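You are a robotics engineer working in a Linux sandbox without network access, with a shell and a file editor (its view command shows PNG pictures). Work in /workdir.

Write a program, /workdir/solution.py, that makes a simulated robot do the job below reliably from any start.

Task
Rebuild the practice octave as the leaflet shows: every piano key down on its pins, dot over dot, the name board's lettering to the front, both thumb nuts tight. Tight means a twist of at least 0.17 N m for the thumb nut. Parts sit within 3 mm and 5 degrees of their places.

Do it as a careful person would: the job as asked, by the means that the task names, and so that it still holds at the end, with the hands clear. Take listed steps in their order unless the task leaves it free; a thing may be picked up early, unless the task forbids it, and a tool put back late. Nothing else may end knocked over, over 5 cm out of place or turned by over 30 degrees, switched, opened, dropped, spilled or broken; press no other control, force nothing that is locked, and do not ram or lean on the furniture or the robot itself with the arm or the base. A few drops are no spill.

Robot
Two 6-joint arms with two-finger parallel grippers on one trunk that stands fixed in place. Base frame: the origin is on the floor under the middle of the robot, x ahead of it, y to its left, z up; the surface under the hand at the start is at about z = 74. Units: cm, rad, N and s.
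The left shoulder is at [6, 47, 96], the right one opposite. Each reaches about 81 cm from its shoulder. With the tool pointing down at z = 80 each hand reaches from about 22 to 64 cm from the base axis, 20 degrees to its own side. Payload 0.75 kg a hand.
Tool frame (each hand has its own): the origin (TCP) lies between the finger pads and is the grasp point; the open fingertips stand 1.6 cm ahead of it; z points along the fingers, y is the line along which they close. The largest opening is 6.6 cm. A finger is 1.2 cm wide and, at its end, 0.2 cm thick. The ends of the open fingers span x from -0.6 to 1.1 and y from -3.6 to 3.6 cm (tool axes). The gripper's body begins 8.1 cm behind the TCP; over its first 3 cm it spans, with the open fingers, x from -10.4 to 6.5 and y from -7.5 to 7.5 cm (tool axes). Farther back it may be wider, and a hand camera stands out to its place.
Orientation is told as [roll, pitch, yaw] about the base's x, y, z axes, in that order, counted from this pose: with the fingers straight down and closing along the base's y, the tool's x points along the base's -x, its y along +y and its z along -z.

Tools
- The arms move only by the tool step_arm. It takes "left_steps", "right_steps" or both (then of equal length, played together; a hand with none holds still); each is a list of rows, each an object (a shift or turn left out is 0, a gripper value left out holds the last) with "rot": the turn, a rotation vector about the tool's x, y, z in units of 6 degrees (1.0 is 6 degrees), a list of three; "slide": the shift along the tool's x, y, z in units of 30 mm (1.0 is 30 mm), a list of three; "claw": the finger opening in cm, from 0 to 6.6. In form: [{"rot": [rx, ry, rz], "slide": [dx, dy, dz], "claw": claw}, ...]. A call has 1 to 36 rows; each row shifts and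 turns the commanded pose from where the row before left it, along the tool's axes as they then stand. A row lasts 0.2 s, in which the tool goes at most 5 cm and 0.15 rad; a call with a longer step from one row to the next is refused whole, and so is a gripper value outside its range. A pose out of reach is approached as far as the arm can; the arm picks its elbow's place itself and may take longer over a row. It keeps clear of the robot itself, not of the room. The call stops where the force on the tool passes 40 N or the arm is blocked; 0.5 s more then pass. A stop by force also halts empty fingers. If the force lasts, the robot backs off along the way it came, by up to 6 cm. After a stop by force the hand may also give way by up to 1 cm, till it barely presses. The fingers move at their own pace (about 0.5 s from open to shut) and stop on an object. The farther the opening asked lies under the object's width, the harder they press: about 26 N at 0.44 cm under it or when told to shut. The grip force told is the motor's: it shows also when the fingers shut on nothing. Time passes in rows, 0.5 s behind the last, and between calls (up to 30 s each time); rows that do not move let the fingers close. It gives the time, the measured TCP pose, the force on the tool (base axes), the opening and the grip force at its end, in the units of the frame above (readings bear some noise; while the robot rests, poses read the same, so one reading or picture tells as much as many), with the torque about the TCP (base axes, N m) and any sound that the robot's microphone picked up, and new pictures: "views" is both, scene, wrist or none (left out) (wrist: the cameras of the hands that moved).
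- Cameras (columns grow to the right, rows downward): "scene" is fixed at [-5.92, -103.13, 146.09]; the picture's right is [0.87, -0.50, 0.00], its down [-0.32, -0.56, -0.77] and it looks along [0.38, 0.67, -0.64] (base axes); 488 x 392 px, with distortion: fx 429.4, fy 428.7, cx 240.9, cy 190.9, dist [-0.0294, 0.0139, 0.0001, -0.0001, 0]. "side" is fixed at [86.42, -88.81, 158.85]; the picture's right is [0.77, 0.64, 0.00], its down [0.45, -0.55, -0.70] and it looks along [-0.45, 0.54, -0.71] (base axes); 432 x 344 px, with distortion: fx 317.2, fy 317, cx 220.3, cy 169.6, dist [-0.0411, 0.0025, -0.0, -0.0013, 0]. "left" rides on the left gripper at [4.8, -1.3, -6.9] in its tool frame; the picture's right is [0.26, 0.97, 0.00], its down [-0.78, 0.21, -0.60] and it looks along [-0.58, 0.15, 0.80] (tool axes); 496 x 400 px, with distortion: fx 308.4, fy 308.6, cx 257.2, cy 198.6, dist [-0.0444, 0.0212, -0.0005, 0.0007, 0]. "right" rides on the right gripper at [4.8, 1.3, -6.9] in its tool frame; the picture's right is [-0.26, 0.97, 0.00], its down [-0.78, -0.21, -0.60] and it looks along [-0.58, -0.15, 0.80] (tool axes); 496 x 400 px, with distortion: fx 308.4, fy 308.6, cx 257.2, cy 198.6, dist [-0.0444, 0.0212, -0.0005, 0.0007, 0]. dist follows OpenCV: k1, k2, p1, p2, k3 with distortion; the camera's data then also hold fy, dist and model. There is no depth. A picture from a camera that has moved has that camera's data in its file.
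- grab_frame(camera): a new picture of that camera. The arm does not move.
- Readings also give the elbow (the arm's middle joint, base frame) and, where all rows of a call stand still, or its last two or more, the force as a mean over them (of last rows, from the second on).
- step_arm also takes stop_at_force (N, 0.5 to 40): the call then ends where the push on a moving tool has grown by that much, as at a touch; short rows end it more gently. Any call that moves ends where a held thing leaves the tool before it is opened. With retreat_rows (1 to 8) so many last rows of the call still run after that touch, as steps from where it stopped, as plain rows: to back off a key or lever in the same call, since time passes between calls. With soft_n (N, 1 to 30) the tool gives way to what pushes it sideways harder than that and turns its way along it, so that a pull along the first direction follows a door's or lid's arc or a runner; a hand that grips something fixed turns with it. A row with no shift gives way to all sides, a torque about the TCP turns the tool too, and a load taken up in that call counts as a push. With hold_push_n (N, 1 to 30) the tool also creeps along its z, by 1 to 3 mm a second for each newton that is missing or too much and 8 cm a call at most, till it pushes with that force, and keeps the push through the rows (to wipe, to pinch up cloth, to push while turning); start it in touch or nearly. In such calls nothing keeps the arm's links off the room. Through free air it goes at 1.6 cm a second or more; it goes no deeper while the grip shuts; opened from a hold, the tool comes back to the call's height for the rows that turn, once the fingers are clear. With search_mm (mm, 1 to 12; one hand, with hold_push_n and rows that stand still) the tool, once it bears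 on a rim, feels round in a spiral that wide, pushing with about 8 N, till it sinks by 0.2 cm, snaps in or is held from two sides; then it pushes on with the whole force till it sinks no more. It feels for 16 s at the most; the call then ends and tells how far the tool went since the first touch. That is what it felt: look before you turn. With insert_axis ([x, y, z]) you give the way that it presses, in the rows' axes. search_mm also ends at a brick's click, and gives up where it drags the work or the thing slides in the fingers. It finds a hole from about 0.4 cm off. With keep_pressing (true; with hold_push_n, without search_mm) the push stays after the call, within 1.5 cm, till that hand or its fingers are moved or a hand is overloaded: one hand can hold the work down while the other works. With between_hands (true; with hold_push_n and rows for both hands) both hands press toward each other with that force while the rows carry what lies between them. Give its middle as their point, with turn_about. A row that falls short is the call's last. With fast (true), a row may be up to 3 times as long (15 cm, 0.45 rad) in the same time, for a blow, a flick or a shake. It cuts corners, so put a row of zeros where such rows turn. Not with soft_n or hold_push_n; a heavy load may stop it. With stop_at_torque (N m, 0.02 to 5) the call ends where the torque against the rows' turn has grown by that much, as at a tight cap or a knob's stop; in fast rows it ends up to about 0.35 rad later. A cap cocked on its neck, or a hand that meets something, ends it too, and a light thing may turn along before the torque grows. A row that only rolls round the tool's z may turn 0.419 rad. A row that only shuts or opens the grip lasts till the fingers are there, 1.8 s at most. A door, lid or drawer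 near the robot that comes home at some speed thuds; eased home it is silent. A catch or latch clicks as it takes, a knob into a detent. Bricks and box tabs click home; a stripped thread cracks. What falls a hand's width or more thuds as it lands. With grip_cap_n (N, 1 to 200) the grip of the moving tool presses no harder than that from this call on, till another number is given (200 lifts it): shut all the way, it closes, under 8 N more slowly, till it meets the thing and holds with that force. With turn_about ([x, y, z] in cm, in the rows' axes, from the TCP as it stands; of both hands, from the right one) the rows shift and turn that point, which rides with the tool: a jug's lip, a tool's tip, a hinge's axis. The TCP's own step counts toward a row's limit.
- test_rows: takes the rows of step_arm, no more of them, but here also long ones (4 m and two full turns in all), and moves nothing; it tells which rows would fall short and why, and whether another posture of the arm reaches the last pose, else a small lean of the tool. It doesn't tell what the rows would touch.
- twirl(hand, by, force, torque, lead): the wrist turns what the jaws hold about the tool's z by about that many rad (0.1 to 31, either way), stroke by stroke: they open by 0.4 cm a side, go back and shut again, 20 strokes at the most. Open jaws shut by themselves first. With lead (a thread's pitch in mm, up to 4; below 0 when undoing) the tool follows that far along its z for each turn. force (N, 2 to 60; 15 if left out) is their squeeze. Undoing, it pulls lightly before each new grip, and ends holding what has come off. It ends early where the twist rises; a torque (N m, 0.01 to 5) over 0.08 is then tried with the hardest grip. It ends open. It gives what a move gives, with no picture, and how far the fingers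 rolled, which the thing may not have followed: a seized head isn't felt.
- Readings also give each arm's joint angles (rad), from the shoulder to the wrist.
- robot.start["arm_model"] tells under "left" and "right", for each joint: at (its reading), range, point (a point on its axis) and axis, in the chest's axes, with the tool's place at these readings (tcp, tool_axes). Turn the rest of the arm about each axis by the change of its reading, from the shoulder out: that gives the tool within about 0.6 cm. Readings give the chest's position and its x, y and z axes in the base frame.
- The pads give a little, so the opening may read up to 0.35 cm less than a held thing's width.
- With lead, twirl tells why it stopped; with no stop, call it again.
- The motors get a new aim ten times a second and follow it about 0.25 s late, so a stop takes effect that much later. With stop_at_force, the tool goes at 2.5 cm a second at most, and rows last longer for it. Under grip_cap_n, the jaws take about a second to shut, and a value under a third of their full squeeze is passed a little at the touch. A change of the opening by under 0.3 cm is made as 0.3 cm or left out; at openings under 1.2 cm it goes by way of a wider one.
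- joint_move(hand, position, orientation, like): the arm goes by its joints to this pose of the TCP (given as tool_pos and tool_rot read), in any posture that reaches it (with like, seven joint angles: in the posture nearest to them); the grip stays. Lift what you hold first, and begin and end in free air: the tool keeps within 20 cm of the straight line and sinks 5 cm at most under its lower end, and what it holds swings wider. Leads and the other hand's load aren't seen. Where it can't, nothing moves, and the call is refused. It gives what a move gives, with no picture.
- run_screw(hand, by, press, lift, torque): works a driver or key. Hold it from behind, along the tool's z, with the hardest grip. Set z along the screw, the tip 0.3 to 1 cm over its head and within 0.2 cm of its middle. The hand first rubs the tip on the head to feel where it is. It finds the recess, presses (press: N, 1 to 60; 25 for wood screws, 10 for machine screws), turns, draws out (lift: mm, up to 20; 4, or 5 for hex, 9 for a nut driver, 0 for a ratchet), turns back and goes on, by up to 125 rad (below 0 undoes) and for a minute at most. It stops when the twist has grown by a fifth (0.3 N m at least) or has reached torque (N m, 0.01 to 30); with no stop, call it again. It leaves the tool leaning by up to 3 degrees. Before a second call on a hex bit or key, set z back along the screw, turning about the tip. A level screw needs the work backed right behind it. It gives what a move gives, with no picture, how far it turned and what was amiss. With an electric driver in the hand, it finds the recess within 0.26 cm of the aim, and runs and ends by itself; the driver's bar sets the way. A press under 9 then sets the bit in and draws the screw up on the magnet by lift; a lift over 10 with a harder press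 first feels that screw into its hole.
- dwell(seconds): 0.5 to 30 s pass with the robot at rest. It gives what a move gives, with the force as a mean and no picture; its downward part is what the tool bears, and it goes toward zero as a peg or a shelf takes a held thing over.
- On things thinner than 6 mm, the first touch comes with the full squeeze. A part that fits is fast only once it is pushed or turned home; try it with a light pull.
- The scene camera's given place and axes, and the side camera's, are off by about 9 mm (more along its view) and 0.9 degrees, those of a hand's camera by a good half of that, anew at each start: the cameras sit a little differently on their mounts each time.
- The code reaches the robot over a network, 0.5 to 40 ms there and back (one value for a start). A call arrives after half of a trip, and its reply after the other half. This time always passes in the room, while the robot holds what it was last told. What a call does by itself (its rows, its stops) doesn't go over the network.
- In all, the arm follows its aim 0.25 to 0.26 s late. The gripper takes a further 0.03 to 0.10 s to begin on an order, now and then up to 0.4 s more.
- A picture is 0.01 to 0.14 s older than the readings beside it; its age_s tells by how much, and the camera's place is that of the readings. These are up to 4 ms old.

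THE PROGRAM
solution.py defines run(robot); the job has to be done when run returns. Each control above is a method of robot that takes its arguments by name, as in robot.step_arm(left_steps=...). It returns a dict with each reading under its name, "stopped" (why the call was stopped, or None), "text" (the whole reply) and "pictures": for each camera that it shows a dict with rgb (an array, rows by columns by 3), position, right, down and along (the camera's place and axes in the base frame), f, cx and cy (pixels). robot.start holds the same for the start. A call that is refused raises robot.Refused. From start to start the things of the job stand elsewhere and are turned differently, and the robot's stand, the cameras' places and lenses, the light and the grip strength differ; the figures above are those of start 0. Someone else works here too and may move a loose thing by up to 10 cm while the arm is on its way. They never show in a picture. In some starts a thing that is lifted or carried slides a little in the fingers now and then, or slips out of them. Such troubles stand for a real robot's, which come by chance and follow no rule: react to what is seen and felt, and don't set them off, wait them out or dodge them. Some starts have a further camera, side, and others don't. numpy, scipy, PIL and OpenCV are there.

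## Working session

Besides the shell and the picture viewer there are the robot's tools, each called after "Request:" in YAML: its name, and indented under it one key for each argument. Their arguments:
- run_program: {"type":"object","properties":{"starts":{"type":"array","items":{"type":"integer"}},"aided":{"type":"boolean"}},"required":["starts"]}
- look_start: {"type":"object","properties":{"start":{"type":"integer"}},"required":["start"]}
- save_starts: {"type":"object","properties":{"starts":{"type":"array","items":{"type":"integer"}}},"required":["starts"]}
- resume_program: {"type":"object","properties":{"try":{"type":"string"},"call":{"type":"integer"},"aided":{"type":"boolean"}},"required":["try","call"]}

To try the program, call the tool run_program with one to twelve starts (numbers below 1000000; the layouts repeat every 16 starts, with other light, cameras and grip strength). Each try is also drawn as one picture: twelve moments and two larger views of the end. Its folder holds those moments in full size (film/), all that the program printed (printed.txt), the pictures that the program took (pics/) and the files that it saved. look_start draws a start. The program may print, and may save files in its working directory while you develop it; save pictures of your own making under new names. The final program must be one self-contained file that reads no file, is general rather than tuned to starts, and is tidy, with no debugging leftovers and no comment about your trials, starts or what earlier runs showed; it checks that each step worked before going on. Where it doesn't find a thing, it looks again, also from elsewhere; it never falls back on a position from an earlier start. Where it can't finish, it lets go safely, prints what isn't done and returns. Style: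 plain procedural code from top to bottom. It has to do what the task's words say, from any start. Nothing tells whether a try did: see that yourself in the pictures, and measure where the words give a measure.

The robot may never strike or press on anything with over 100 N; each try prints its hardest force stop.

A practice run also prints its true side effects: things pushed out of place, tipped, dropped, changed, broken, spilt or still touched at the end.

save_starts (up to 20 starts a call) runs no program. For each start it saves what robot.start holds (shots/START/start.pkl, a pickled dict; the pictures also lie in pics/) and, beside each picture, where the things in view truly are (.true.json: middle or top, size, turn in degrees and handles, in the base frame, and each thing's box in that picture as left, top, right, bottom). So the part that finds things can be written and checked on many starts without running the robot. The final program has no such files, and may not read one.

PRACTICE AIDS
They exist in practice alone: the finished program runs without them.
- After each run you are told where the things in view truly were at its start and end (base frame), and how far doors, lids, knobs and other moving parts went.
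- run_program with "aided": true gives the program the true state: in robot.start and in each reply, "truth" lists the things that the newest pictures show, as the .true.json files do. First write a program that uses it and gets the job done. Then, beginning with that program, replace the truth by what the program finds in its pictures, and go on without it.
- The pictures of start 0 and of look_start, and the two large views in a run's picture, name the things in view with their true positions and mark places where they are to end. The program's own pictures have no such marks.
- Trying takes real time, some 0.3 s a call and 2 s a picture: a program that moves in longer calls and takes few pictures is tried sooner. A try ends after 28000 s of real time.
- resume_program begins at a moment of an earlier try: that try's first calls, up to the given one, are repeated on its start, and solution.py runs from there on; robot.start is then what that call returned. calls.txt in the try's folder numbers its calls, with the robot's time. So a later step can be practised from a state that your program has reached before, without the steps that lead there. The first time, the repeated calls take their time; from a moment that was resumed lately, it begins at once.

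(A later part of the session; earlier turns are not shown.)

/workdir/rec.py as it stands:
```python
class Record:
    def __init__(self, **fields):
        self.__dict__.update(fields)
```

```bash
cd /workdir && ls && wc -l src/*.py main*.py shim.py && cat build.sh
```

```text
__pycache__
build.sh
bundle.py
calls.py
chk.py
dev.py
ed.py
ex_cal.py
ex_lib.py
ex_nut.py
fit_finger.py
fit_frame.py
fit_frame2.py
fit_frame3.py
fit_kin.py
fit_kin2.py
fit_parts.py
fit_parts2.py
fit_sag.py
fit_sag2.py
fit_sag3.py
fit_sag4.py
fit_sag5.py
fit_sag6.py
lg.py
lk.py
main.py
main_drop.py
main_name.py
mk.sh
mock.py
models_dev.py
nt.sh
ortho.py
pics
rec.py
runs
shim.py
shots
show.py
solution.py
src
st.py
start0
sysid.py
sysid2.py
t_col.py
t_col2.py
t_dbg.py
t_ff.py
t_find.py
t_fric.py
t_letter.py
t_loc.py
t_mount.py
t_nut.py
t_parts.py
t_plan.py
t_search.py
t_view.py
t_z.py
t_zoom.py
tmp
tp.sh
tr.py
   130 src/a_geo.py
    19 src/b_fing.py
   175 src/b_parts.py
   146 src/c_vis.py
   191 src/d_arm.py
   139 src/e_fit.py
   137 src/f_find.py
   279 src/g_survey.py
   181 src/h_room.py
   163 src/i_start.py
   458 src/j_hold.py
   270 src/k_fit.py
    19 main.py
    62 main_drop.py
    16 main_name.py
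    68 shim.py
  2453 total
#!/bin/bash
# build.sh [main file] [resume state]: dev build with logging shim
cd /workdir; (cat src/*.py $1; echo "RESUME = '${2:+/workdir/$2}'"; cat shim.py) > solution.py; python -m py_compile solution.py
```

```bash
cd /workdir && cat src/a_geo.py src/b_fing.py src/b_parts.py
```

```text
import functools
import itertools

import cv2
import numpy as np
from scipy.spatial import ConvexHull
from scipy.spatial.transform import Rotation


class Record:
    def __init__(self, **fields):
        self.__dict__.update(fields)


class Setback(Exception):
    """A step did not work out."""


# ---------------------------------------------------------------- poses (4 x 4, cm)

X, Y, Z = np.eye(3)
DOWN = np.diag([-1.0, 1.0, -1.0])


def turn(vector):
    return cv2.Rodrigues(np.array(vector, float))[0]


def turn_vector(matrix):
    return Rotation.from_matrix(matrix).as_rotvec()


def pose(position=(0, 0, 0), matrix=np.eye(3)):
    result = np.eye(4)
    result[:3, :3], result[:3, 3] = matrix, position
    return result


def inverse(a):
    return pose(-a[:3, :3].T @ a[:3, 3], a[:3, :3].T)


def apply(a, points):
    return np.asarray(points) @ a[:3, :3].T + a[:3, 3]


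def twist(six):
    return pose(six[:3], turn(six[3:]))


def flat_pose(x, y, z, yaw):
    return pose((x, y, z), turn(Z * yaw))


def yaw_of(a):
    return np.arctan2(a[1, 0], a[0, 0])


def untwist(a):
    return np.r_[a[:3, 3], turn_vector(a[:3, :3])]


def shifted(a, shift):
    return a + pose(shift) - np.eye(4)


def gap(a, b):
    """Shift and turn from pose a to pose b, in the axes that both are given in."""
    return np.r_[b[:3, 3] - a[:3, 3], turn_vector(b[:3, :3] @ a[:3, :3].T)]


def nudged(a, six):
    return pose(a[:3, 3] + six[:3], turn(six[3:]) @ a[:3, :3])


def norm(vector):
    return float(np.linalg.norm(vector))


# ---------------------------------------------------------------- shapes made of convex solids

PAINTS = {  # of faces that look up
    "table": (86, 118, 95), "board": (182, 170, 113), "wood": (195, 198, 135), "white": (220, 263, 245),
    "black": (62, 70, 65), "mahogany": (101, 80, 67), "felt": (74, 107, 83), "steel": (195, 185, 135),
    "brass": (143, 136, 74), "hole": (62, 60, 42), "finger": (58, 62, 60), "shelf": (72, 82, 82),
    "red": (202, 88, 79), "orange": (222, 159, 79), "yellow": (221, 252, 88), "green": (80, 179, 93),
    "teal": (72, 190, 187), "blue": (74, 121, 224), "purple": (121, 91, 181), "pink": (222, 175, 210),
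}
PAINT = {name: number for number, name in enumerate(PAINTS)}
LOG_PAINTS = np.log(np.array(list(PAINTS.values())) + 15.0)


def solid(points, paint, traced=True):
    """A convex solid; only the edges of traced solids are sought in pictures."""
    return Record(points=np.array(points, float), paint=PAINT[paint], traced=traced)


def box(xs, ys, zs, paint, traced=True):
    return solid(list(itertools.product(xs, ys, zs)), paint, traced)


def rod(x, y, radius, zs, paint, sides=12, traced=True):
    angles = (np.arange(sides) + 0.5) * 2 * np.pi / sides
    radius = radius * (1 + 3.3 / sides ** 2)
    return solid([(x + radius * np.cos(a), y + radius * np.sin(a), z) for z in zs for a in angles], paint, traced)


def padded(rows, length):
    return rows[np.minimum(np.arange(length), len(rows) - 1)]


def shape(solids):
    """Packs solids into arrays of corners, face planes and edges."""
    all_planes, edges, faces = [], [], []
    for number, item in enumerate(solids):
        planes = ConvexHull(item.points).equations
        planes = planes[np.unique(planes.round(4) + 0.0, axis=0, return_index=True)[1]]
        on_face = np.abs(item.points @ planes[:, :3].T + planes[:, 3]) < 1e-4
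        all_planes.append(padded(planes, 18))
        for i, j in itertools.combinations(range(len(planes)), 2) if item.traced else ():
            shared = np.flatnonzero(on_face[:, i] & on_face[:, j])
            if len(shared) == 2:
                edges.append((number, *shared))
                faces.append((planes[i], planes[j]))
    corners = np.array([padded(item.points, 32) for item in solids])
    edges, faces = np.array(edges, int).reshape(-1, 3), np.array(faces).reshape(-1, 2, 4)
    return Record(corners=corners, planes=np.array(all_planes), paint=np.array([item.paint for item in solids]),
                  edges=edges, ends=corners[edges[:, :1], edges[:, 1:]], faces=faces,
                  sharp=(faces[:, 0, :3] * faces[:, 1, :3]).sum(1) < 0.68,
                  low=corners.min((0, 1)), high=corners.max((0, 1)))


def finger_solids(opening, margin=0.0):
    """The two tapered fingers in the tool's frame, grown by a margin."""
    solids = []
    for side in (1, -1):
        tip = itertools.product((-0.204 - margin, 0.803 + margin), (-0.006 - margin, 0.162 + margin), (1.627 + margin,))
        root = itertools.product((-2.452 - margin, 2.027 + margin), (0.622 - margin, 2.949 + margin), (-4.6,))
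        solids.append(solid([(x, side * (opening / 2 + y), z) for x, y, z in (*tip, *root)], "finger"))
    return solids


@functools.lru_cache
def finger_mask(opening):
    """What the fingers and their rounded roots hide from the hand's camera."""
    profile = ((2.1, -4.3), (2.9, -4.7), (3.25, -5.4), (3.1, -6.4), (-2.6, -4.3), (-3.2, -6.4))
    roots = [solid([(x, side * (opening / 2 + y), z) for x, z in profile for y in (0.55, 3.1)], "finger")
             for side in (1, -1)]
    return shape(finger_solids(opening, 0.05) + roots)


# ---------------------------------------------------------------- the octave: x to the back, y to the left, z up

TABLE = 74.0
SHELF, SHELF_UNDERSIDE, SHELF_EDGE = 83.3, 77.3, 18.3
SHADE = 0.13  # the lowest edge of a thing is lost in its own shadow
BOARD = 1.7
KEY_BED = BOARD + 1.15
BALANCE_X = 15.2
WHITE_KEYS = {"red": 0.49, "orange": 0.0, "yellow": -0.49, "green": 0.49, "teal": 0.165, "blue": -0.165,
              "purple": -0.49, "pink": 0.0}  # dot colour: how far the tail lies off the head's middle
WHITE_YS = (3.5 - np.arange(8)) * 2.35
BLACK_YS = (7.285, 4.465, 0.335, -2.35, -5.037)
SIDE_Y = 10.74
STUD_X, STUD_FOOT, STUD_TOP = 21.0, BOARD + 3.9, BOARD + 6.03


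def frame_solids():
    solids = [box((-1.37, 26.5), (-11.89, 11.89), (SHADE, BOARD), "board"),
              box((14.75, 15.65), (-9.33, 9.33), (BOARD, KEY_BED), "board"),
              box((23.25, 25.55), (-9.42, 9.42), (BOARD, BOARD + 1.03), "board"),
              box((23.27, 25.53), (-9.4, 9.4), (BOARD + 1.03, BOARD + 1.05), "felt")]
    for (colour, tail), y in zip(WHITE_KEYS.items(), WHITE_YS):
        solids.append(rod(1.0, y, 0.8, (BOARD - 0.02, BOARD + 0.005), colour, 16))
    fronts = [(3.0, y, 0.7, y + tail) for tail, y in zip(WHITE_KEYS.values(), WHITE_YS)]
    for x, y, felt, tail_y in fronts + [(6.8, y, 0.6, y) for y in BLACK_YS]:
        solids += [rod(x, y, felt, (BOARD, BOARD + 0.08), "felt", 16),
                   rod(x, y, 0.17, (BOARD + 0.08, BOARD + 1.45), "steel"),
                   rod(BALANCE_X, tail_y, 0.177, (KEY_BED, BOARD + 3.75), "steel")]
    for side in (1, -1):
        post = (side * 9.57, side * 11.91)
        solids += [rod(x, side * SIDE_Y, 0.3, (BOARD, BOARD + 0.91), "board") for x in (2.8, 9.8)]
        solids += [rod(-0.8, side * 8.0, 0.2, (BOARD, BOARD + 0.65), "steel"),
                   box((12.13, 14.27), post, (BOARD, BOARD + 3.2), "mahogany"),
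                   box((12.13, 12.61), post, (BOARD + 3.2, BOARD + 5.78), "mahogany"),
                   box((13.79, 14.27), post, (BOARD + 3.2, BOARD + 5.78), "mahogany"),
                   box((12.61, 13.79), (side * 11.22, post[1]), (BOARD + 3.2, BOARD + 5.78), "mahogany"),
                   box((19.82, 22.17), post, (BOARD, STUD_FOOT), "mahogany"),
                   rod(STUD_X, side * SIDE_Y, 0.27, (STUD_FOOT, STUD_TOP), "brass")]
    return solids


def mark(x, y, radius, z, paint):
    return rod(x, y, radius, (z - 0.02, z + 0.005), paint, 16 if radius > 0.5 else 12)


def white_key_solids(colour):
    y = WHITE_KEYS[colour]
    head = (-1.12, 1.12)
    tail = head if colour == "pink" else (y - 0.635, y + 0.635)
    return [box((-13, -8.48), head, (SHADE, 1.79), "wood"), box((-8.48, 13), tail, (SHADE, 1.79), "wood"),
            box((-13, -8.48), head, (1.79, 1.8), "white"), box((-8.48, -0.21), tail, (1.79, 1.8), "white"),
            mark(-11.17, 0, 0.79, 1.8, colour), mark(BALANCE_X - 13, y, 0.23, 1.79, "hole")]


def black_key_solids():
    sides = (-0.62, 0.62)
    cap = [(x, y, 1.8) for x in (-10.63, -2.85) for y in (-0.58, 0.58)]
    cap += [(x, y, 2.95) for x in (-10.09, -2.86) for y in (-0.505, 0.505)]
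    return [box((-10.65, -2.85), sides, (SHADE, 0.83), "wood"), box((-2.85, 10.62), sides, (SHADE, 1.79), "wood"),
            box((-10.65, -2.85), sides, (0.83, 1.8), "black"), solid(cap, "black"), mark(-0.15, 0, 0.23, 1.79, "hole")]


def cheek_solids():
    profile = ((-5.95, SHADE), (5.95, SHADE), (5.95, 4.4), (-2.97, 4.4), (-5.95, 2.98))
    return [solid([(x, y, z) for x, z in profile for y in (-1.185, 1.185)], "mahogany")]


def bar_solids(length, width, height, paint):
    return [box((-length / 2, length / 2), (-width / 2, width / 2), (SHADE, height), paint)]


def rail_solids():
    return bar_solids(23.8, 1.75, 1.2, "board") + [mark(x, 0, 0.34, 1.2, "hole") for x in (SIDE_Y, -SIDE_Y)]


def nut_solids():
    return [rod(0, 0, 1.235, (SHADE, 1.45), "brass", 16), mark(0, 0, 0.32, 1.45, "hole")]


def handling(width, depth, grips, spare_grips, heights):
    """How a kind of part is handled.

    It is held so deep, for its fitting at one of the grips along it. Over its place it clears the frame at the
    first height, clears its pins at the second and is let go at the third, or higher by no more than the fourth.
    """
    return dict(zip(("clear", "entry", "drop", "leeway"), heights), width=width, depth=depth, grips=grips, spare_grips=spare_grips)


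KEYS, BARS = ("white", "wide", "black"), ("strip", "name", "rail")
KINDS = {
    "white": handling(1.27, 1.05, (4.5,), (2.5, 0.5, 6.5, -2.0, -5.0, 9.0, -10.0), (5.2, 3.3, 1.25, 0.45)),
    "wide": handling(2.22, 1.05, (4.5,), (2.5, 0.5, 6.5, -2.0, -5.0, 9.0, -10.0), (5.2, 3.3, 1.25, 0.45)),
    "black": handling(1.24, 1.05, (2.1,), (0.5, 4.0, -4.5, 7.0, -7.5), (4.2, 3.3, 1.25, 0.45)),
    "cheek": handling(2.37, 1.05, (0.0, 2.0), (-1.5, 3.5, 4.8), (6.3, 1.5, 0.1, 0.45)),
    "strip": handling(1.1, 0.75, (0.0,), (-4.0, 4.0, -7.0, 7.0), (3.8, 1.9, 0.35, 0.6)),
    "name": handling(1.0, 1.4, (0.0,), (-4.0, 4.0, -6.0, 6.0), (3.6, 2.95, 0.2, 0.45)),
    "rail": handling(1.75, 0.85, (0.0,), (-4.0, 4.0), (3.4, 2.6, 0.15, 0.45)),
    "nut": handling(2.47, 1.05, (0.0,), (), (2.2, 1.4, 0.55, 0.2)),
    "handle": handling(0.9, 0.8, (0.0,), (-2.5, 2.5, -5.0, 5.0), (0, 0, 0, 0)),
}


def make_part(name, kind, solids, place=None, tail=0.0):
    """A part has its origin in the middle of its underside; place is where it belongs on the frame, its base once fitted."""
    return Record(name=name, kind=kind, solids=solids, form=shape(solids), place=place, tail=tail, swing=0.0, pose=None,
                  last_seen=None, sought=False, askew=False, holder=None, base=None, done=False, **KINDS.get(kind, {}))


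def lose(part):
    part.pose, part.last_seen, part.sought, part.base, part.done = None, part.pose, False, None, False


@functools.lru_cache(4000)
def section(part, along):
    """The middle, the width and the height of a part at a place along it."""
    corners = part.form.corners
    corners = corners[(corners[..., 0].min(1) < along) & (corners[..., 0].max(1) > along)]
    low, high = corners.min((0, 1)), corners.max((0, 1))
    return (along, (low[1] + high[1]) / 2, high[2] / 2), high[1] - low[1], high[2]


@functools.lru_cache
def part_points(part):
    """Points along the edges of a part."""
    sections = [section(part, along) for along in np.linspace(-0.99, 0.99, int(2 * part.form.high[0]) + 1) * part.form.high[0]]
    return np.array([np.add(middle, (0, y * width, z * height)) for middle, width, height in sections
                     for y in (-0.5, 0.5) for z in (-0.5, 0.5)])


def turned_over(part, vector):
    """A turn about the part's middle."""
    middle = pose((0, part.tail, section(part, 0.0)[2] / 2))
    return middle @ pose(matrix=turn(vector)) @ inverse(middle)


def tilted(part, side, pitch):
    """The pose of a part over the origin, turned about its length by so many quarters, with its lowest point at zero."""
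    a = pose(matrix=turn(Y * pitch)) @ turned_over(part, -X * side * np.pi / 2)
    return shifted(a, -Z * apply(a, part_points(part))[:, 2].min())


def resting(part, side):
    """The same, pitched as it comes to rest on a level top."""
    poses = (tilted(part, side, pitch) for pitch in np.arange(-6, 7) / 100)
    return min(poses, key=lambda a: apply(a, section(part, 0.0)[0])[2])


def sides_up(part):
    """The sides from which a hand can come at the part as it lies."""
    return [side for side in range(4) if part.pose[2, :3] @ turn(X * side * np.pi / 2) @ Z > 0.45]


def make_platform():
    """The top of the robot's own stand, which serves as a shelf between the hands."""
    platform = make_part("platform", "fixed", [box((-20, SHELF_EDGE), (-59, 59), (SHELF_UNDERSIDE, SHELF), "shelf", False)])
    platform.pose = np.eye(4)
    return platform


def make_parts():
    """The parts in the leaflet's order."""
    across = np.pi / 2
    parts = [make_part(colour + " key", "wide" if colour == "pink" else "white", white_key_solids(colour),
                       flat_pose(13.0, y, KEY_BED, 0), WHITE_KEYS[colour]) for colour, y in zip(WHITE_KEYS, WHITE_YS)]
    for left, key in zip(parts, parts[1:]):
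        key.swing = 0.01 * (left.tail - key.tail > -0.3)
    parts += [make_part("black key", "black", black_key_solids(), flat_pose(15.35, y, KEY_BED, 0)) for y in BLACK_YS]
    parts += [make_part("cheek block", "cheek", cheek_solids(), flat_pose(6.0, y, BOARD, 0)) for y in (SIDE_Y, -SIDE_Y)]
    parts += [make_part("front strip", "strip", bar_solids(23.85, 1.1, 2.2, "mahogany"), flat_pose(-0.8, 0, BOARD, across)),
              make_part("name board", "name", bar_solids(22.25, 1.0, 3.4, "black"), flat_pose(13.2, 0, BOARD + 3.2, across)),
              make_part("rail", "rail", rail_solids(), flat_pose(STUD_X, 0, STUD_FOOT, across))]
    parts += [make_part("thumb nut", "nut", nut_solids(), flat_pose(STUD_X, y, STUD_FOOT + 1.2, 0)) for y in (SIDE_Y, -SIDE_Y)]
    return parts
```

```bash
cd /workdir && cat src/c_vis.py src/d_arm.py src/e_fit.py
```

```text
# ---------------------------------------------------------------- matching shapes to pictures

GLEAM = np.array([0.6, 0.6, 0.45])  # how much brighter or darker polished brass may look


def to_pixels(picture, flat):
    """Pixels of points on the camera's plane z = 1."""
    x, y = flat[..., 0], flat[..., 1]
    k1, k2, p1, p2, k3 = picture.get("dist", np.zeros(5))
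    r = np.minimum(x * x + y * y, 2.5)
    scale = 1 + r * (k1 + r * (k2 + r * k3))
    column = picture["f"] * (x * scale + 2 * p1 * x * y + p2 * (r + 2 * x * x)) + picture["cx"]
    row = picture.get("fy", picture["f"]) * (y * scale + p1 * (r + 2 * y * y) + 2 * p2 * x * y) + picture["cy"]
    return column.astype(np.float32), row.astype(np.float32)


def colours_at(picture, flat):
    """Colours at a two-dimensional array of such points, and which of them lie in the picture."""
    column, row = to_pixels(picture, flat)
    height, width = picture["rgb"].shape[:2]
    inside = (column > 2) & (column < width - 3) & (row > 2) & (row < height - 3)
    return cv2.remap(picture["rgb"].astype(np.float32), column, row, cv2.INTER_LINEAR), inside


def cast(bodies, flat):
    """Depth, paint, face normal and body of what each ray meets first; bodies are (shape, pose in camera)."""
    corners = np.concatenate([apply(a, form.corners) for form, a in bodies])
    planes = np.concatenate([form.planes @ inverse(a) for form, a in bodies])
    paints = np.concatenate([form.paint for form, a in bodies])
    owners = np.concatenate([np.full(len(form.paint), n) for n, (form, a) in enumerate(bodies)])
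    outline = corners[..., :2] / np.maximum(corners[..., 2:], 1e-3)
    crosses = (corners[..., 2].min(1) < 1e-3)[:, None]
    low, high = np.where(crosses, -9, outline.min(1)), np.where(crosses, 9, outline.max(1))
    near = ((flat[:, :1] > low[:, 0]) & (flat[:, :1] < high[:, 0])
            & (flat[:, 1:] > low[:, 1]) & (flat[:, 1:] < high[:, 1]))
    ray, item = np.nonzero(near)
    tested = planes[item]
    slope = tested[..., 0] * flat[ray, :1] + tested[..., 1] * flat[ray, 1:] + tested[..., 2]
    depth = -tested[..., 3] / np.where(np.abs(slope) < 1e-9, 1e-9, slope)
    entries = np.where(slope < 0, depth, -np.inf)
    entry, face = entries.max(1), entries.argmax(1)
    hits = np.flatnonzero((entry > 0) & (entry < np.where(slope >= 0, depth, np.inf).min(1)))
    hits = hits[np.argsort(entry[hits])]
    hits = hits[np.unique(ray[hits], return_index=True)[1]]
    met = Record(depth=np.full(len(flat), 999.0), paint=np.full(len(flat), PAINT["table"]),
                 normal=np.zeros((len(flat), 3)), body=np.full(len(flat), -1))
    met.depth[ray[hits]], met.paint[ray[hits]] = entry[hits], paints[item[hits]]
    met.normal[ray[hits]], met.body[ray[hits]] = tested[hits, face[hits], :3], owners[item[hits]]
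    return met


def shaded(met, up):
    """The logarithms of the colours that the rays meet; steep faces are darker."""
    paints, aslant = LOG_PAINTS[met.paint], np.where(met.body < 0, 0, 1 - np.clip(met.normal @ up, 0, 1))
    return paints - (0.29 * aslant * (paints.mean(1) - 3.3))[:, None]


def edge_points(form, a, spacing):
    """Points in the camera's frame along those edges of a shape that face it, evenly spaced in the picture."""
    facing = form.faces @ inverse(a)[:, 3] > 0
    chosen = np.flatnonzero(np.where(form.sharp, facing.any(1), facing[:, 0] != facing[:, 1]))
    ends = apply(a, form.ends[chosen])
    walls = np.array([[1, 0, 0.9], [-1, 0, 0.9], [0, 1, 0.72], [0, -1, 0.72], [0, 0, 1]])
    first, last = ends[:, 0] @ walls.T - 0.2, ends[:, 1] @ walls.T - 0.2
    crossing = first / np.where(np.abs(first - last) < 1e-9, 1e-9, first - last)
    begin = np.where(first < 0, np.where(last < 0, 2, crossing), 0).max(1)
    end = np.where(last < 0, crossing, 1).min(1)
    kept = begin < end
    chosen, ends, begin, end = chosen[kept], ends[kept], begin[kept], end[kept]
    along = ends[:, 1] - ends[:, 0]
    p, q = ends[:, 0] + begin[:, None] * along, ends[:, 0] + end[:, None] * along
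    span = q[:, :2] / q[:, 2:] - p[:, :2] / p[:, 2:]
    length = np.linalg.norm(span, axis=1)
    counts = (np.minimum(2 * length / spacing, length / spacing + 1.5) + (chosen * 0.618) % 1).astype(int)
    edge = np.repeat(np.arange(len(counts)), counts)
    share = (np.arange(len(edge)) - np.repeat(np.cumsum(counts) - counts, counts) + 0.5) / counts[edge]
    share = share * p[edge, 2] / (share * p[edge, 2] + (1 - share) * q[edge, 2])
    across = np.c_[-span[edge, 1], span[edge, 0]] / length[edge, None]
    return p[edge] + share[:, None] * (q - p)[edge], across, chosen[edge]


def find_edges(picture, bodies, sought, reach, up, spacing=6.0, masks=()):
    """For points on the visible edges of the sought bodies: the likeliest edges in the picture across them."""
    pixel = 1 / picture["f"]
    found = [edge_points(*bodies[n], spacing * pixel) for n in sought]
    points, across, edge = (np.concatenate(column) for column in zip(*found))
    body = np.concatenate([np.full(len(item[0]), n) for n, item in zip(sought, found)])
    flat, count = points[:, :2] / points[:, 2:], len(points)
    met = cast(bodies, np.concatenate([flat - 1.6 * pixel * across, flat + 1.6 * pixel * across, flat]))
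    one, two = slice(0, count), slice(count, 2 * count)
    paints = shaded(met, up)
    change = paints[two] - paints[one]
    shines = (met.paint[one] == PAINT["brass"]) != (met.paint[two] == PAINT["brass"])
    differs = (np.abs(change).max(1) > 0.2) | shines
    bends = (met.normal[one] * met.normal[two]).sum(1) < 0.75
    steps = np.abs(met.depth[one] - met.depth[two]) > 0.04 * points[:, 2]
    keep = (met.depth[2 * count:] > points[:, 2] - 0.08) & (differs | bends | steps)
    keep &= (met.body[one] == body) | (met.body[two] == body)
    if len(masks):
        keep &= cast(masks, flat).depth > points[:, 2]
    change = change[keep]
    seen = Record(points=points[keep], across=across[keep], flat=flat[keep], body=body[keep], edge=edge[keep],
                  clear=differs[keep], outline=(met.body[one] != met.body[two])[keep], inside=np.zeros(keep.sum(), bool),
                  offsets=np.zeros((keep.sum(), 4)), odds=np.zeros((keep.sum(), 4)))
    if not keep.any():
        return seen

    stations = np.arange(-reach - 3, reach + 4)
    line = seen.flat[:, None] + stations[:, None] * pixel * seen.across[:, None]
    sideways = (seen.across[:, ::-1] * [pixel, -pixel])[:, None]
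    profile, inside = colours_at(picture, line)
    for side in (-1.3, 1.3):
        profile += colours_at(picture, line + side * sideways)[0]
    profile /= 3
    slope = np.linalg.norm(profile[:, 4:-2] - profile[:, 2:-4], axis=2)
    logs = np.log(profile + 15)
    step = (logs[:, 5:-1] + logs[:, 6:] - logs[:, 1:-5] - logs[:, :-6]) / 2
    miss = step - change[:, None]
    spread = (0.22 ** 2 * np.ones((3, 3)) + 0.06 ** 2 * np.eye(3) + 0.35 ** 2 * change[:, :, None] * change[:, None, :]
              + shines[keep, None, None] * (np.outer(GLEAM, GLEAM) + 0.1 ** 2 * np.eye(3)))
    likeness = np.exp(-0.4 * np.einsum("nsi,nij,nsj->ns", miss, np.linalg.inv(spread), miss, optimize=True))
    contrast = (slope / (profile[:, 3:-3].mean(2) + 25)) ** 2
    odds = (likeness + 0.01) * contrast / (contrast + 0.2 ** 2) * (inside[:, :-6] & inside[:, 6:])
    odds[:, 1:-1] *= (slope[:, 1:-1] >= slope[:, :-2]) & (slope[:, 1:-1] > slope[:, 2:])
    best = 1 + np.argsort(-odds[:, 1:-1], axis=1)[:, :4]
    before, peak, after = (np.take_along_axis(slope, best + k, 1) for k in (-1, 0, 1))
    seen.offsets = best - reach + np.clip(0.5 * (after - before) / (np.abs(2 * peak - before - after) + 1e-6), -1, 1)
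    seen.odds = np.take_along_axis(odds, best, 1) * np.where(seen.clear, 1.0, 0.35)[:, None]
    seen.inside = inside[:, reach] & inside[:, reach + 6]
    return seen


def assign(seen, moved, blur):
    """Residuals and weights of edge points that have moved so many pixels, for a given uncertainty."""
    miss = seen.offsets - moved[:, None]
    odds = seen.odds * np.exp(-0.5 * (miss / blur) ** 2)
    total = odds.sum(1) + 1e-9
    return (odds * miss).sum(1) / total, total / (total + 0.08)


def edge_jacobian(points, across, focal, a):
    """Pixels across the edges per unit of a twist in the frame a (a pose in the camera's frame)."""
    slope = focal * np.c_[across, -(across * points[:, :2]).sum(1) / points[:, 2]] / points[:, 2:]
    return np.c_[slope @ a[:3, :3], np.cross(points - a[:3, 3], slope) @ a[:3, :3]]


# ---------------------------------------------------------------- the arms

UPPER_ARM, FOREARM, HAND, ELBOW_LEAN = 30.594, 30.0, 20.0, 0.1974
REACH = UPPER_ARM + FOREARM - 0.15
JOINT_LOW = np.array([-2.0, -1.2, 0.0, -2.2, 0.25, -3.0])
JOINT_HIGH = np.array([2.0, 1.21, 2.9, 2.2, 2.15, 3.0])
FRICTION = np.array([0.0026, 0.005, 0.0068, 0.0018, 0.0026, 0.0024])
TOUCH = 4.0  # N; friction alone shows less than this upward


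def tool_poses(arm, q):
    """Tool poses for rows of six joint angles."""
    upper, fore = q[:, 1] + ELBOW_LEAN, q[:, 1] + q[:, 2]
    out = UPPER_ARM * np.sin(upper) + FOREARM * np.sin(fore)
    wrist = np.c_[out * np.cos(q[:, 0]), out * np.sin(q[:, 0]), UPPER_ARM * np.cos(upper) + FOREARM * np.cos(fore)]
    poses = np.tile(np.eye(4), (len(q), 1, 1))
    poses[:, :3, :3] = (Rotation.from_euler("ZY", np.c_[q[:, 0], fore]) * Rotation.from_euler("ZYZ", q[:, 3:])).as_matrix()
    poses[:, :3, 3] = arm.shoulder + wrist + HAND * poses[:, :3, 2]
    return poses


def wrists(arm, poses):
    return poses[:, :3, 3] - HAND * poses[:, :3, 2] - arm.shoulder


def joints_for(arm, poses):
    """Joint angles for these tool poses; a wrist that is too far out is drawn in."""
    poses = np.reshape(poses, (-1, 4, 4))
    wrist = wrists(arm, poses)
    span = np.clip(np.linalg.norm(wrist, axis=1), 1.0, UPPER_ARM + FOREARM - 0.01)
    line = np.arctan2(np.hypot(wrist[:, 0], wrist[:, 1]), wrist[:, 2])
    upper = line - np.arccos((span ** 2 + UPPER_ARM ** 2 - FOREARM ** 2) / (2 * span * UPPER_ARM))
    fore = line + np.arccos((span ** 2 + FOREARM ** 2 - UPPER_ARM ** 2) / (2 * span * FOREARM))
    heading = np.arctan2(wrist[:, 1], wrist[:, 0])
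    rest = Rotation.from_euler("ZY", np.c_[heading, fore]).inv().as_matrix() @ poses[:, :3, :3]
    return np.c_[heading, upper - ELBOW_LEAN, fore - upper + ELBOW_LEAN, np.arctan2(rest[:, 1, 2], rest[:, 0, 2]),
                 np.arccos(np.clip(rest[:, 2, 2], -1, 1)), np.arctan2(rest[:, 2, 1], -rest[:, 2, 0])]


def spare_reach(arm, poses):
    """How many cm each pose lies inside the arm's reach; below zero where a joint cannot take it."""
    poses = np.reshape(poses, (-1, 4, 4))
    q = joints_for(arm, poses) - arm.offsets
    room = np.minimum(q - JOINT_LOW, JOINT_HIGH - q).min(1)
    return np.minimum(REACH - np.linalg.norm(wrists(arm, poses), axis=1), 40 * room)


def hand_pose(position, yaw=0.0, pitch=0.0, roll=0.0):
    return pose(position, Rotation.from_euler("xyz", [roll, pitch, yaw]).as_matrix() @ DOWN)


def lean_and_yaw(arm, a):
    """A tool pose as a lean from straight down and a yaw, the latter counted as the wrist is wound."""
    axis = np.cross(-Z, a[:3, 2])
    lean = axis / max(norm(axis), 1e-9) * np.arctan2(norm(axis), -a[2, 2])
    upright = turn(-lean) @ a[:3, :3] @ DOWN
    q = joints_for(arm, a)[0]
    wound = q[0] - q[5] - q[3] * np.cos(q[4])
    return lean, wound + (np.arctan2(upright[1, 0], upright[0, 0]) - wound + np.pi) % (2 * np.pi) - np.pi


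def route(arm, stations, pace=1.0):
    """Poses, one a row, on straight lines through the stations."""
    poses = []
    for a, b in zip(stations, stations[1:]):
        (lean, yaw), (next_lean, next_yaw) = lean_and_yaw(arm, a), lean_and_yaw(arm, b)
        angle = np.hypot(norm(next_lean - lean), next_yaw - yaw)
        count = int(max(norm(b[:3, 3] - a[:3, 3]) / 3.6, angle / 0.115) / pace) + 1
        for share in np.arange(1, count + 1) / count:
            matrix = turn(lean + share * (next_lean - lean)) @ turn(Z * (yaw + share * (next_yaw - yaw))) @ DOWN
            poses.append(pose(a[:3, 3] + share * (b[:3, 3] - a[:3, 3]), matrix))
    return np.array(poses)


def sag(q):
    """How far the arm's own weight draws each joint past its aim."""
    fore = q[:, 1] + q[:, 2]
    hand = np.sin(fore) * np.cos(q[:, 4]) + np.cos(fore) * np.sin(q[:, 4]) * np.cos(q[:, 3])
    levers = np.c_[np.sin(q[:, 1] + ELBOW_LEAN), np.sin(fore), hand]
    return levers @ np.array([[0, 0.0163, 0, 0, 0, 0], [0, 0.0149, 0.0063, 0, 0, 0], [0, 0.0044, 0.0065, 0, 0, 0]])


def make_arm(reply, side):
    """offsets are the errors of the joints' readings; trim is what the last picture added to them."""
    shoulder = np.add(reply["chest position"], reply["arm_model"][side]["point"][1])
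    return Record(side=side, sign=1 if side == "left" else -1, shoulder=shoulder, offsets=np.zeros(6), trim=np.eye(4),
                  aim=None, mount=None, held=None, hold=None, sweeps=0)


def other_arm(bench, arm):
    return bench.arms[bench.arms[0] is arm]


def read_arms(bench, reply):
    """Takes in the readings of a reply; arm.pose is where the tool truly is, as far as is known."""
    bench.reply = reply
    for arm in bench.arms:
        roll, pitch, yaw = reply[arm.side + "_tool_rot"]
        arm.read = hand_pose(reply[arm.side + "_tool_pos"], yaw, pitch, roll)
        arm.joints = joints_for(arm, arm.read)[0]
        arm.pose = arm.trim @ tool_poses(arm, arm.joints[None] + arm.offsets)[0]
        arm.opening = max(reply[arm.side + "_grip_width"], 0.0)
        if arm.aim is None:
            arm.aim = tool_poses(arm, arm.joints - sag(arm.joints[None]))[0]
        if arm.held:
            arm.held.pose = arm.pose @ arm.held.grip


def rows_to(arm, aims):
    """Rows that take the commanded pose through the aims."""
    rows = []
    for aim in aims:
        whole = untwist(inverse(arm.aim) @ aim)
        for left in range(int(max(norm(whole[:3]) / 4.9, norm(whole[3:]) / 0.147)) + 1, 0, -1):
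            step = untwist(inverse(arm.aim) @ aim) / left
            rows.append({"slide": (step[:3] / 3).tolist(), "rot": (step[3:] / np.radians(6)).tolist()})
            arm.aim = arm.aim @ twist(step)
    return rows


def play(bench, arm, rows, **options):
    """Plays rows; tells whether they ran to their end."""
    for first in range(0, len(rows), 36):
        try:
            read_arms(bench, bench.robot.step_arm(**{arm.side + "_steps": rows[first:first + 36]}, **options))
        except bench.robot.Refused as refusal:
            arm.aim = arm.read
            raise Setback(f"the robot refused a move: {refusal}")
        if bench.reply["stopped"]:
            arm.aim = arm.read
        check_grips(bench)
        if bench.reply["stopped"]:
            return False
    return True


def check_grips(bench):
    for arm in bench.arms:
        part = arm.held
        if part and arm.opening < 0.45 * part.width:
            arm.held = part.holder = None
            lose(part)
            raise Setback(f"the {part.name} slipped out of the hand")


def bearing(bench, arm):
    """How hard the hand bears down on something."""
    return bench.reply[arm.side + "_contact_force"][2]


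def move(bench, arm, *stations, claw=None, pace=1.0, free=True, **options):
    """Moves through true tool poses and tells whether nothing stopped it.

    Each joint is led by its sag and its friction, and the latter is taken back at the end. After a move
    through free air, what is left of the error corrects the idea of where the commanded pose lies.
    """
    path = inverse(arm.trim) @ np.array([arm.pose, *route(arm, [arm.pose, *stations], pace)])
    q = joints_for(arm, path) - arm.offsets
    droop = sag(q[1:])
    friction = FRICTION + 0.63 * np.abs(droop) * (np.arange(6) == 1)
    led = q[1:] - droop + friction * np.clip(np.diff(q, axis=0) / 0.001, -1, 1)
    rows = rows_to(arm, tool_poses(arm, np.vstack([led, led[-1], led[-1], q[-1] - droop[-1]])))
    if claw is not None:
        rows[0]["claw"] = claw
    ended = play(bench, arm, rows, **options)
    if ended and free and bearing(bench, arm) < TOUCH:
        error = gap(tool_poses(arm, q[-1:])[0], arm.read)
        size = np.abs(error / np.repeat([0.2, 0.006], 3)).max()
        arm.aim = nudged(arm.aim, error * (1 - 0.7 / max(size, 1)))
    return ended


def arrive(bench, arm, target, within=0.08, **options):
    """Moves to a pose in free air, and again till it is met; tells how far off it stays."""
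    touches = 0
    for _ in range(4):
        ended = move(bench, arm, target, **options)
        touches += max(bearing(bench, arm) // TOUCH, 0)
        if not ended or touches > 1:
            raise Setback("the hand met something")
        error = gap(target, arm.pose)
        miss = max(norm(error[:2]), abs(error[2]) / 2.2, 12 * norm(error[3:]))
        if miss < within:
            break
    return miss


def set_fingers(bench, arm, opening):
    play(bench, arm, [{"claw": float(np.clip(opening, 0, 6.6))}])


# ---------------------------------------------------------------- fitting cameras and things to pictures

WIDE = ((40, 18), (28, 12), (18, 7), (10, 4), (6, 2), (4, 1))  # pixels: how far to seek edges, and how sure they are
MEDIUM, FINE = WIDE[2:], WIDE[4:]
OFFSET_SPREAD = np.array([0.025, 0.012, 0.012, 0.05, 0.02, 0.03])
CAMERA_SPREAD = np.array([0.15, 0.15, 0.15, 0.004, 0.004, 0.004])


def lying(a, shift, yaw):
    """The spread of the pose a where it can only slide and turn on a level top."""
    upward = np.arange(3) == np.abs(a[2, :3]).argmax()
    return np.r_[np.where(upward, 1e-3, shift), np.where(upward, yaw, 1e-4)]


def take_shot(bench, arm):
    """The picture of this hand's camera in the last reply."""
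    other = other_arm(bench, arm)
    return Record(picture=bench.reply["pictures"][arm.side], arm=arm, joints=arm.joints, opening=arm.opening,
                  fingers=finger_mask(arm.opening), other=(other.opening, other.pose), slack=np.zeros(6))


def camera_pose(shot):
    return tool_poses(shot.arm, shot.joints[None] + shot.arm.offsets)[0] @ shot.arm.mount @ twist(shot.slack)


def masks_in(shot):
    """The fingers of both hands, as shapes and poses in the camera's frame."""
    opening, a = shot.other
    return [(shot.fingers, inverse(shot.arm.mount)), (finger_mask(round(opening, 1)), inverse(camera_pose(shot)) @ a)]


def camera_jacobian(shot):
    """The camera's twist per unit of each joint's offset."""
    poses = tool_poses(shot.arm, shot.joints + shot.arm.offsets + 1e-4 * np.eye(7, 6, -1)) @ shot.arm.mount
    return np.array([untwist(inverse(poses[0]) @ a) for a in poses[1:]]).T / 1e-4


def in_view(form, a):
    corners = apply(a, list(itertools.product(*zip(form.low, form.high))))
    walls = np.array([[1, 0, 0.9], [-1, 0, 0.9], [0, 1, 0.72], [0, -1, 0.72]])
    return (corners @ walls.T > 0).any(0).all()


def bodies_in(shot, things):
    """Those of the things that may show in a shot, and their shapes and poses in the camera's frame."""
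    view = inverse(camera_pose(shot))
    placed = {thing: inverse(shot.arm.mount) @ thing.grip if thing.holder is shot.arm else view @ thing.pose
              for thing in things if thing.pose is not None}
    shown = [thing for thing, a in placed.items() if in_view(thing.form, a)]
    return shown, [(thing.form, placed[thing]) for thing in shown]


def refine(shots, things, spreads, schedule, arms=(), slack=CAMERA_SPREAD):
    """Shifts the cameras, the things named in spreads and the arms' joint offsets till the edges match.

    With no slack the cameras stay as they are, and the other things count only for what they hide.

    Gives for each thing the number of its clear edge points, and the share of them that were found,
    lengthwise or crosswise, whichever is less. Fitted parts go and count with the frame.
    """
    cameras = [] if slack is None else shots
    unknowns = [*arms, *cameras, *spreads]
    columns = {unknown: np.arange(6) + 6 * n for n, unknown in enumerate(unknowns)}
    firmness = np.concatenate([OFFSET_SPREAD] * len(arms) + [slack] * len(cameras) + list(spreads.values())) ** -2.0
    strayed = np.concatenate([arm.offsets for arm in arms] + [shot.slack for shot in cameras] + [np.zeros(6)] * len(spreads))
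    leaders = {thing: thing.base if thing.base in things and thing not in spreads else thing for thing in things}
    for reach, blur in schedule:
        terms = []
        for shot in shots:
            shown, bodies = bodies_in(shot, things)
            sought = [n for n, thing in enumerate(shown) if cameras or thing in spreads]
            if not sought:
                continue
            seen = find_edges(shot.picture, bodies, sought, reach, camera_pose(shot)[2, :3], masks=masks_in(shot))
            focal = shot.picture["f"]
            standing = np.array([thing.holder is not shot.arm for thing in shown])[seen.body, None]
            blocks = {shot: -edge_jacobian(seen.points, seen.across, focal, np.eye(4)) * standing} if cameras else {}
            if shot.arm in arms:
                blocks[shot.arm] = blocks[shot] @ camera_jacobian(shot)
            for n, thing in enumerate(shown):
                if thing in spreads:
                    moved = np.array([leaders[other] is thing for other in shown])[seen.body, None]
                    blocks[thing] = edge_jacobian(seen.points, seen.across, focal, bodies[n][1]) * moved
            terms.append((seen, shown, bodies, np.hstack(list(blocks.values())), np.concatenate([columns[k] for k in blocks])))
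        step = np.zeros(len(firmness))
        for spread in np.geomspace(blur, blur / 2, 5):
            normal, pull = np.diag(firmness), -firmness * (strayed + step)
            for seen, shown, bodies, jacobian, where in terms:
                miss, seen.found = assign(seen, jacobian @ step[where], spread)
                weighted = jacobian.T * seen.found / (4 * spread ** 2 + 1)
                normal[np.ix_(where, where)] += weighted @ jacobian
                pull[where] += weighted @ miss
            step += np.linalg.solve(normal, pull)
        strayed += step
        for arm in arms:
            arm.offsets = strayed[columns[arm]]
        for shot in cameras:
            shot.slack = strayed[columns[shot]]
        for thing in spreads:
            thing.pose = thing.pose @ twist(step[columns[thing]])
            if thing.holder:
                thing.grip = thing.grip @ twist(step[columns[thing]])
        for thing, leader in leaders.items():
            if leader is not thing:
                thing.pose = leader.pose @ thing.place
    matches = {thing: Record(found=np.zeros(3), sought=np.zeros(3)) for thing in things}
    for seen, shown, bodies, jacobian, where in terms:
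        for n, thing in enumerate(shown):
            own = np.array([thing in (other, leaders[other]) for other in shown])[seen.body] & seen.clear & seen.inside
            ways = edge_jacobian(seen.points[own], seen.across[own], 1, bodies[n][1])[:, :3] ** 2
            ways /= ways.sum(1, keepdims=True)
            matches[thing].found += seen.found[own] @ ways
            matches[thing].sought += ways.sum(0)
    for match in matches.values():
        match.share, match.count = (match.found / (match.sought + 1))[:2].min(), match.sought.sum()
        match.overall = match.found.sum() / (match.count + 8)
        match.good = match.overall > 0.18 and ((match.found + 1) / (match.sought + 3))[:2].min() > 0.2
    return matches


def mount_in(shot):
    """Where the hand's camera sits on the tool, from the fingers' edges in one of its pictures."""
    picture, fingers = shot.picture, shape(finger_solids(shot.opening))
    axes = Rotation.from_matrix(np.array([picture["right"], picture["down"], picture["along"]]).T).as_matrix()
    told = mount = inverse(tool_poses(shot.arm, shot.joints[None])[0]) @ pose(picture["position"], axes)
    firmness = np.diag(0.5 / np.repeat([0.4, 0.01], 3) ** 2)
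    for reach, blur in ((45, 20), *WIDE[1:]):
        seen = find_edges(picture, [(fingers, inverse(mount))], [0], reach, axes[2], 4.0)
        useful = seen.outline & seen.inside & (apply(mount, seen.points)[:, 2] > -3.6)
        jacobian = -edge_jacobian(seen.points, seen.across, picture["f"], np.eye(4))
        strayed, step = untwist(inverse(told) @ mount), np.zeros(6)
        for spread in np.geomspace(blur, blur / 2, 8):
            miss, found = assign(seen, jacobian @ step, spread)
            weighted = jacobian.T * found * useful / (4 * max(spread, 0.7) ** 2)
            step += np.linalg.solve(weighted @ jacobian + firmness, weighted @ miss - firmness @ (strayed + step))
        mount = mount @ twist(step)
    return untwist(mount)
```

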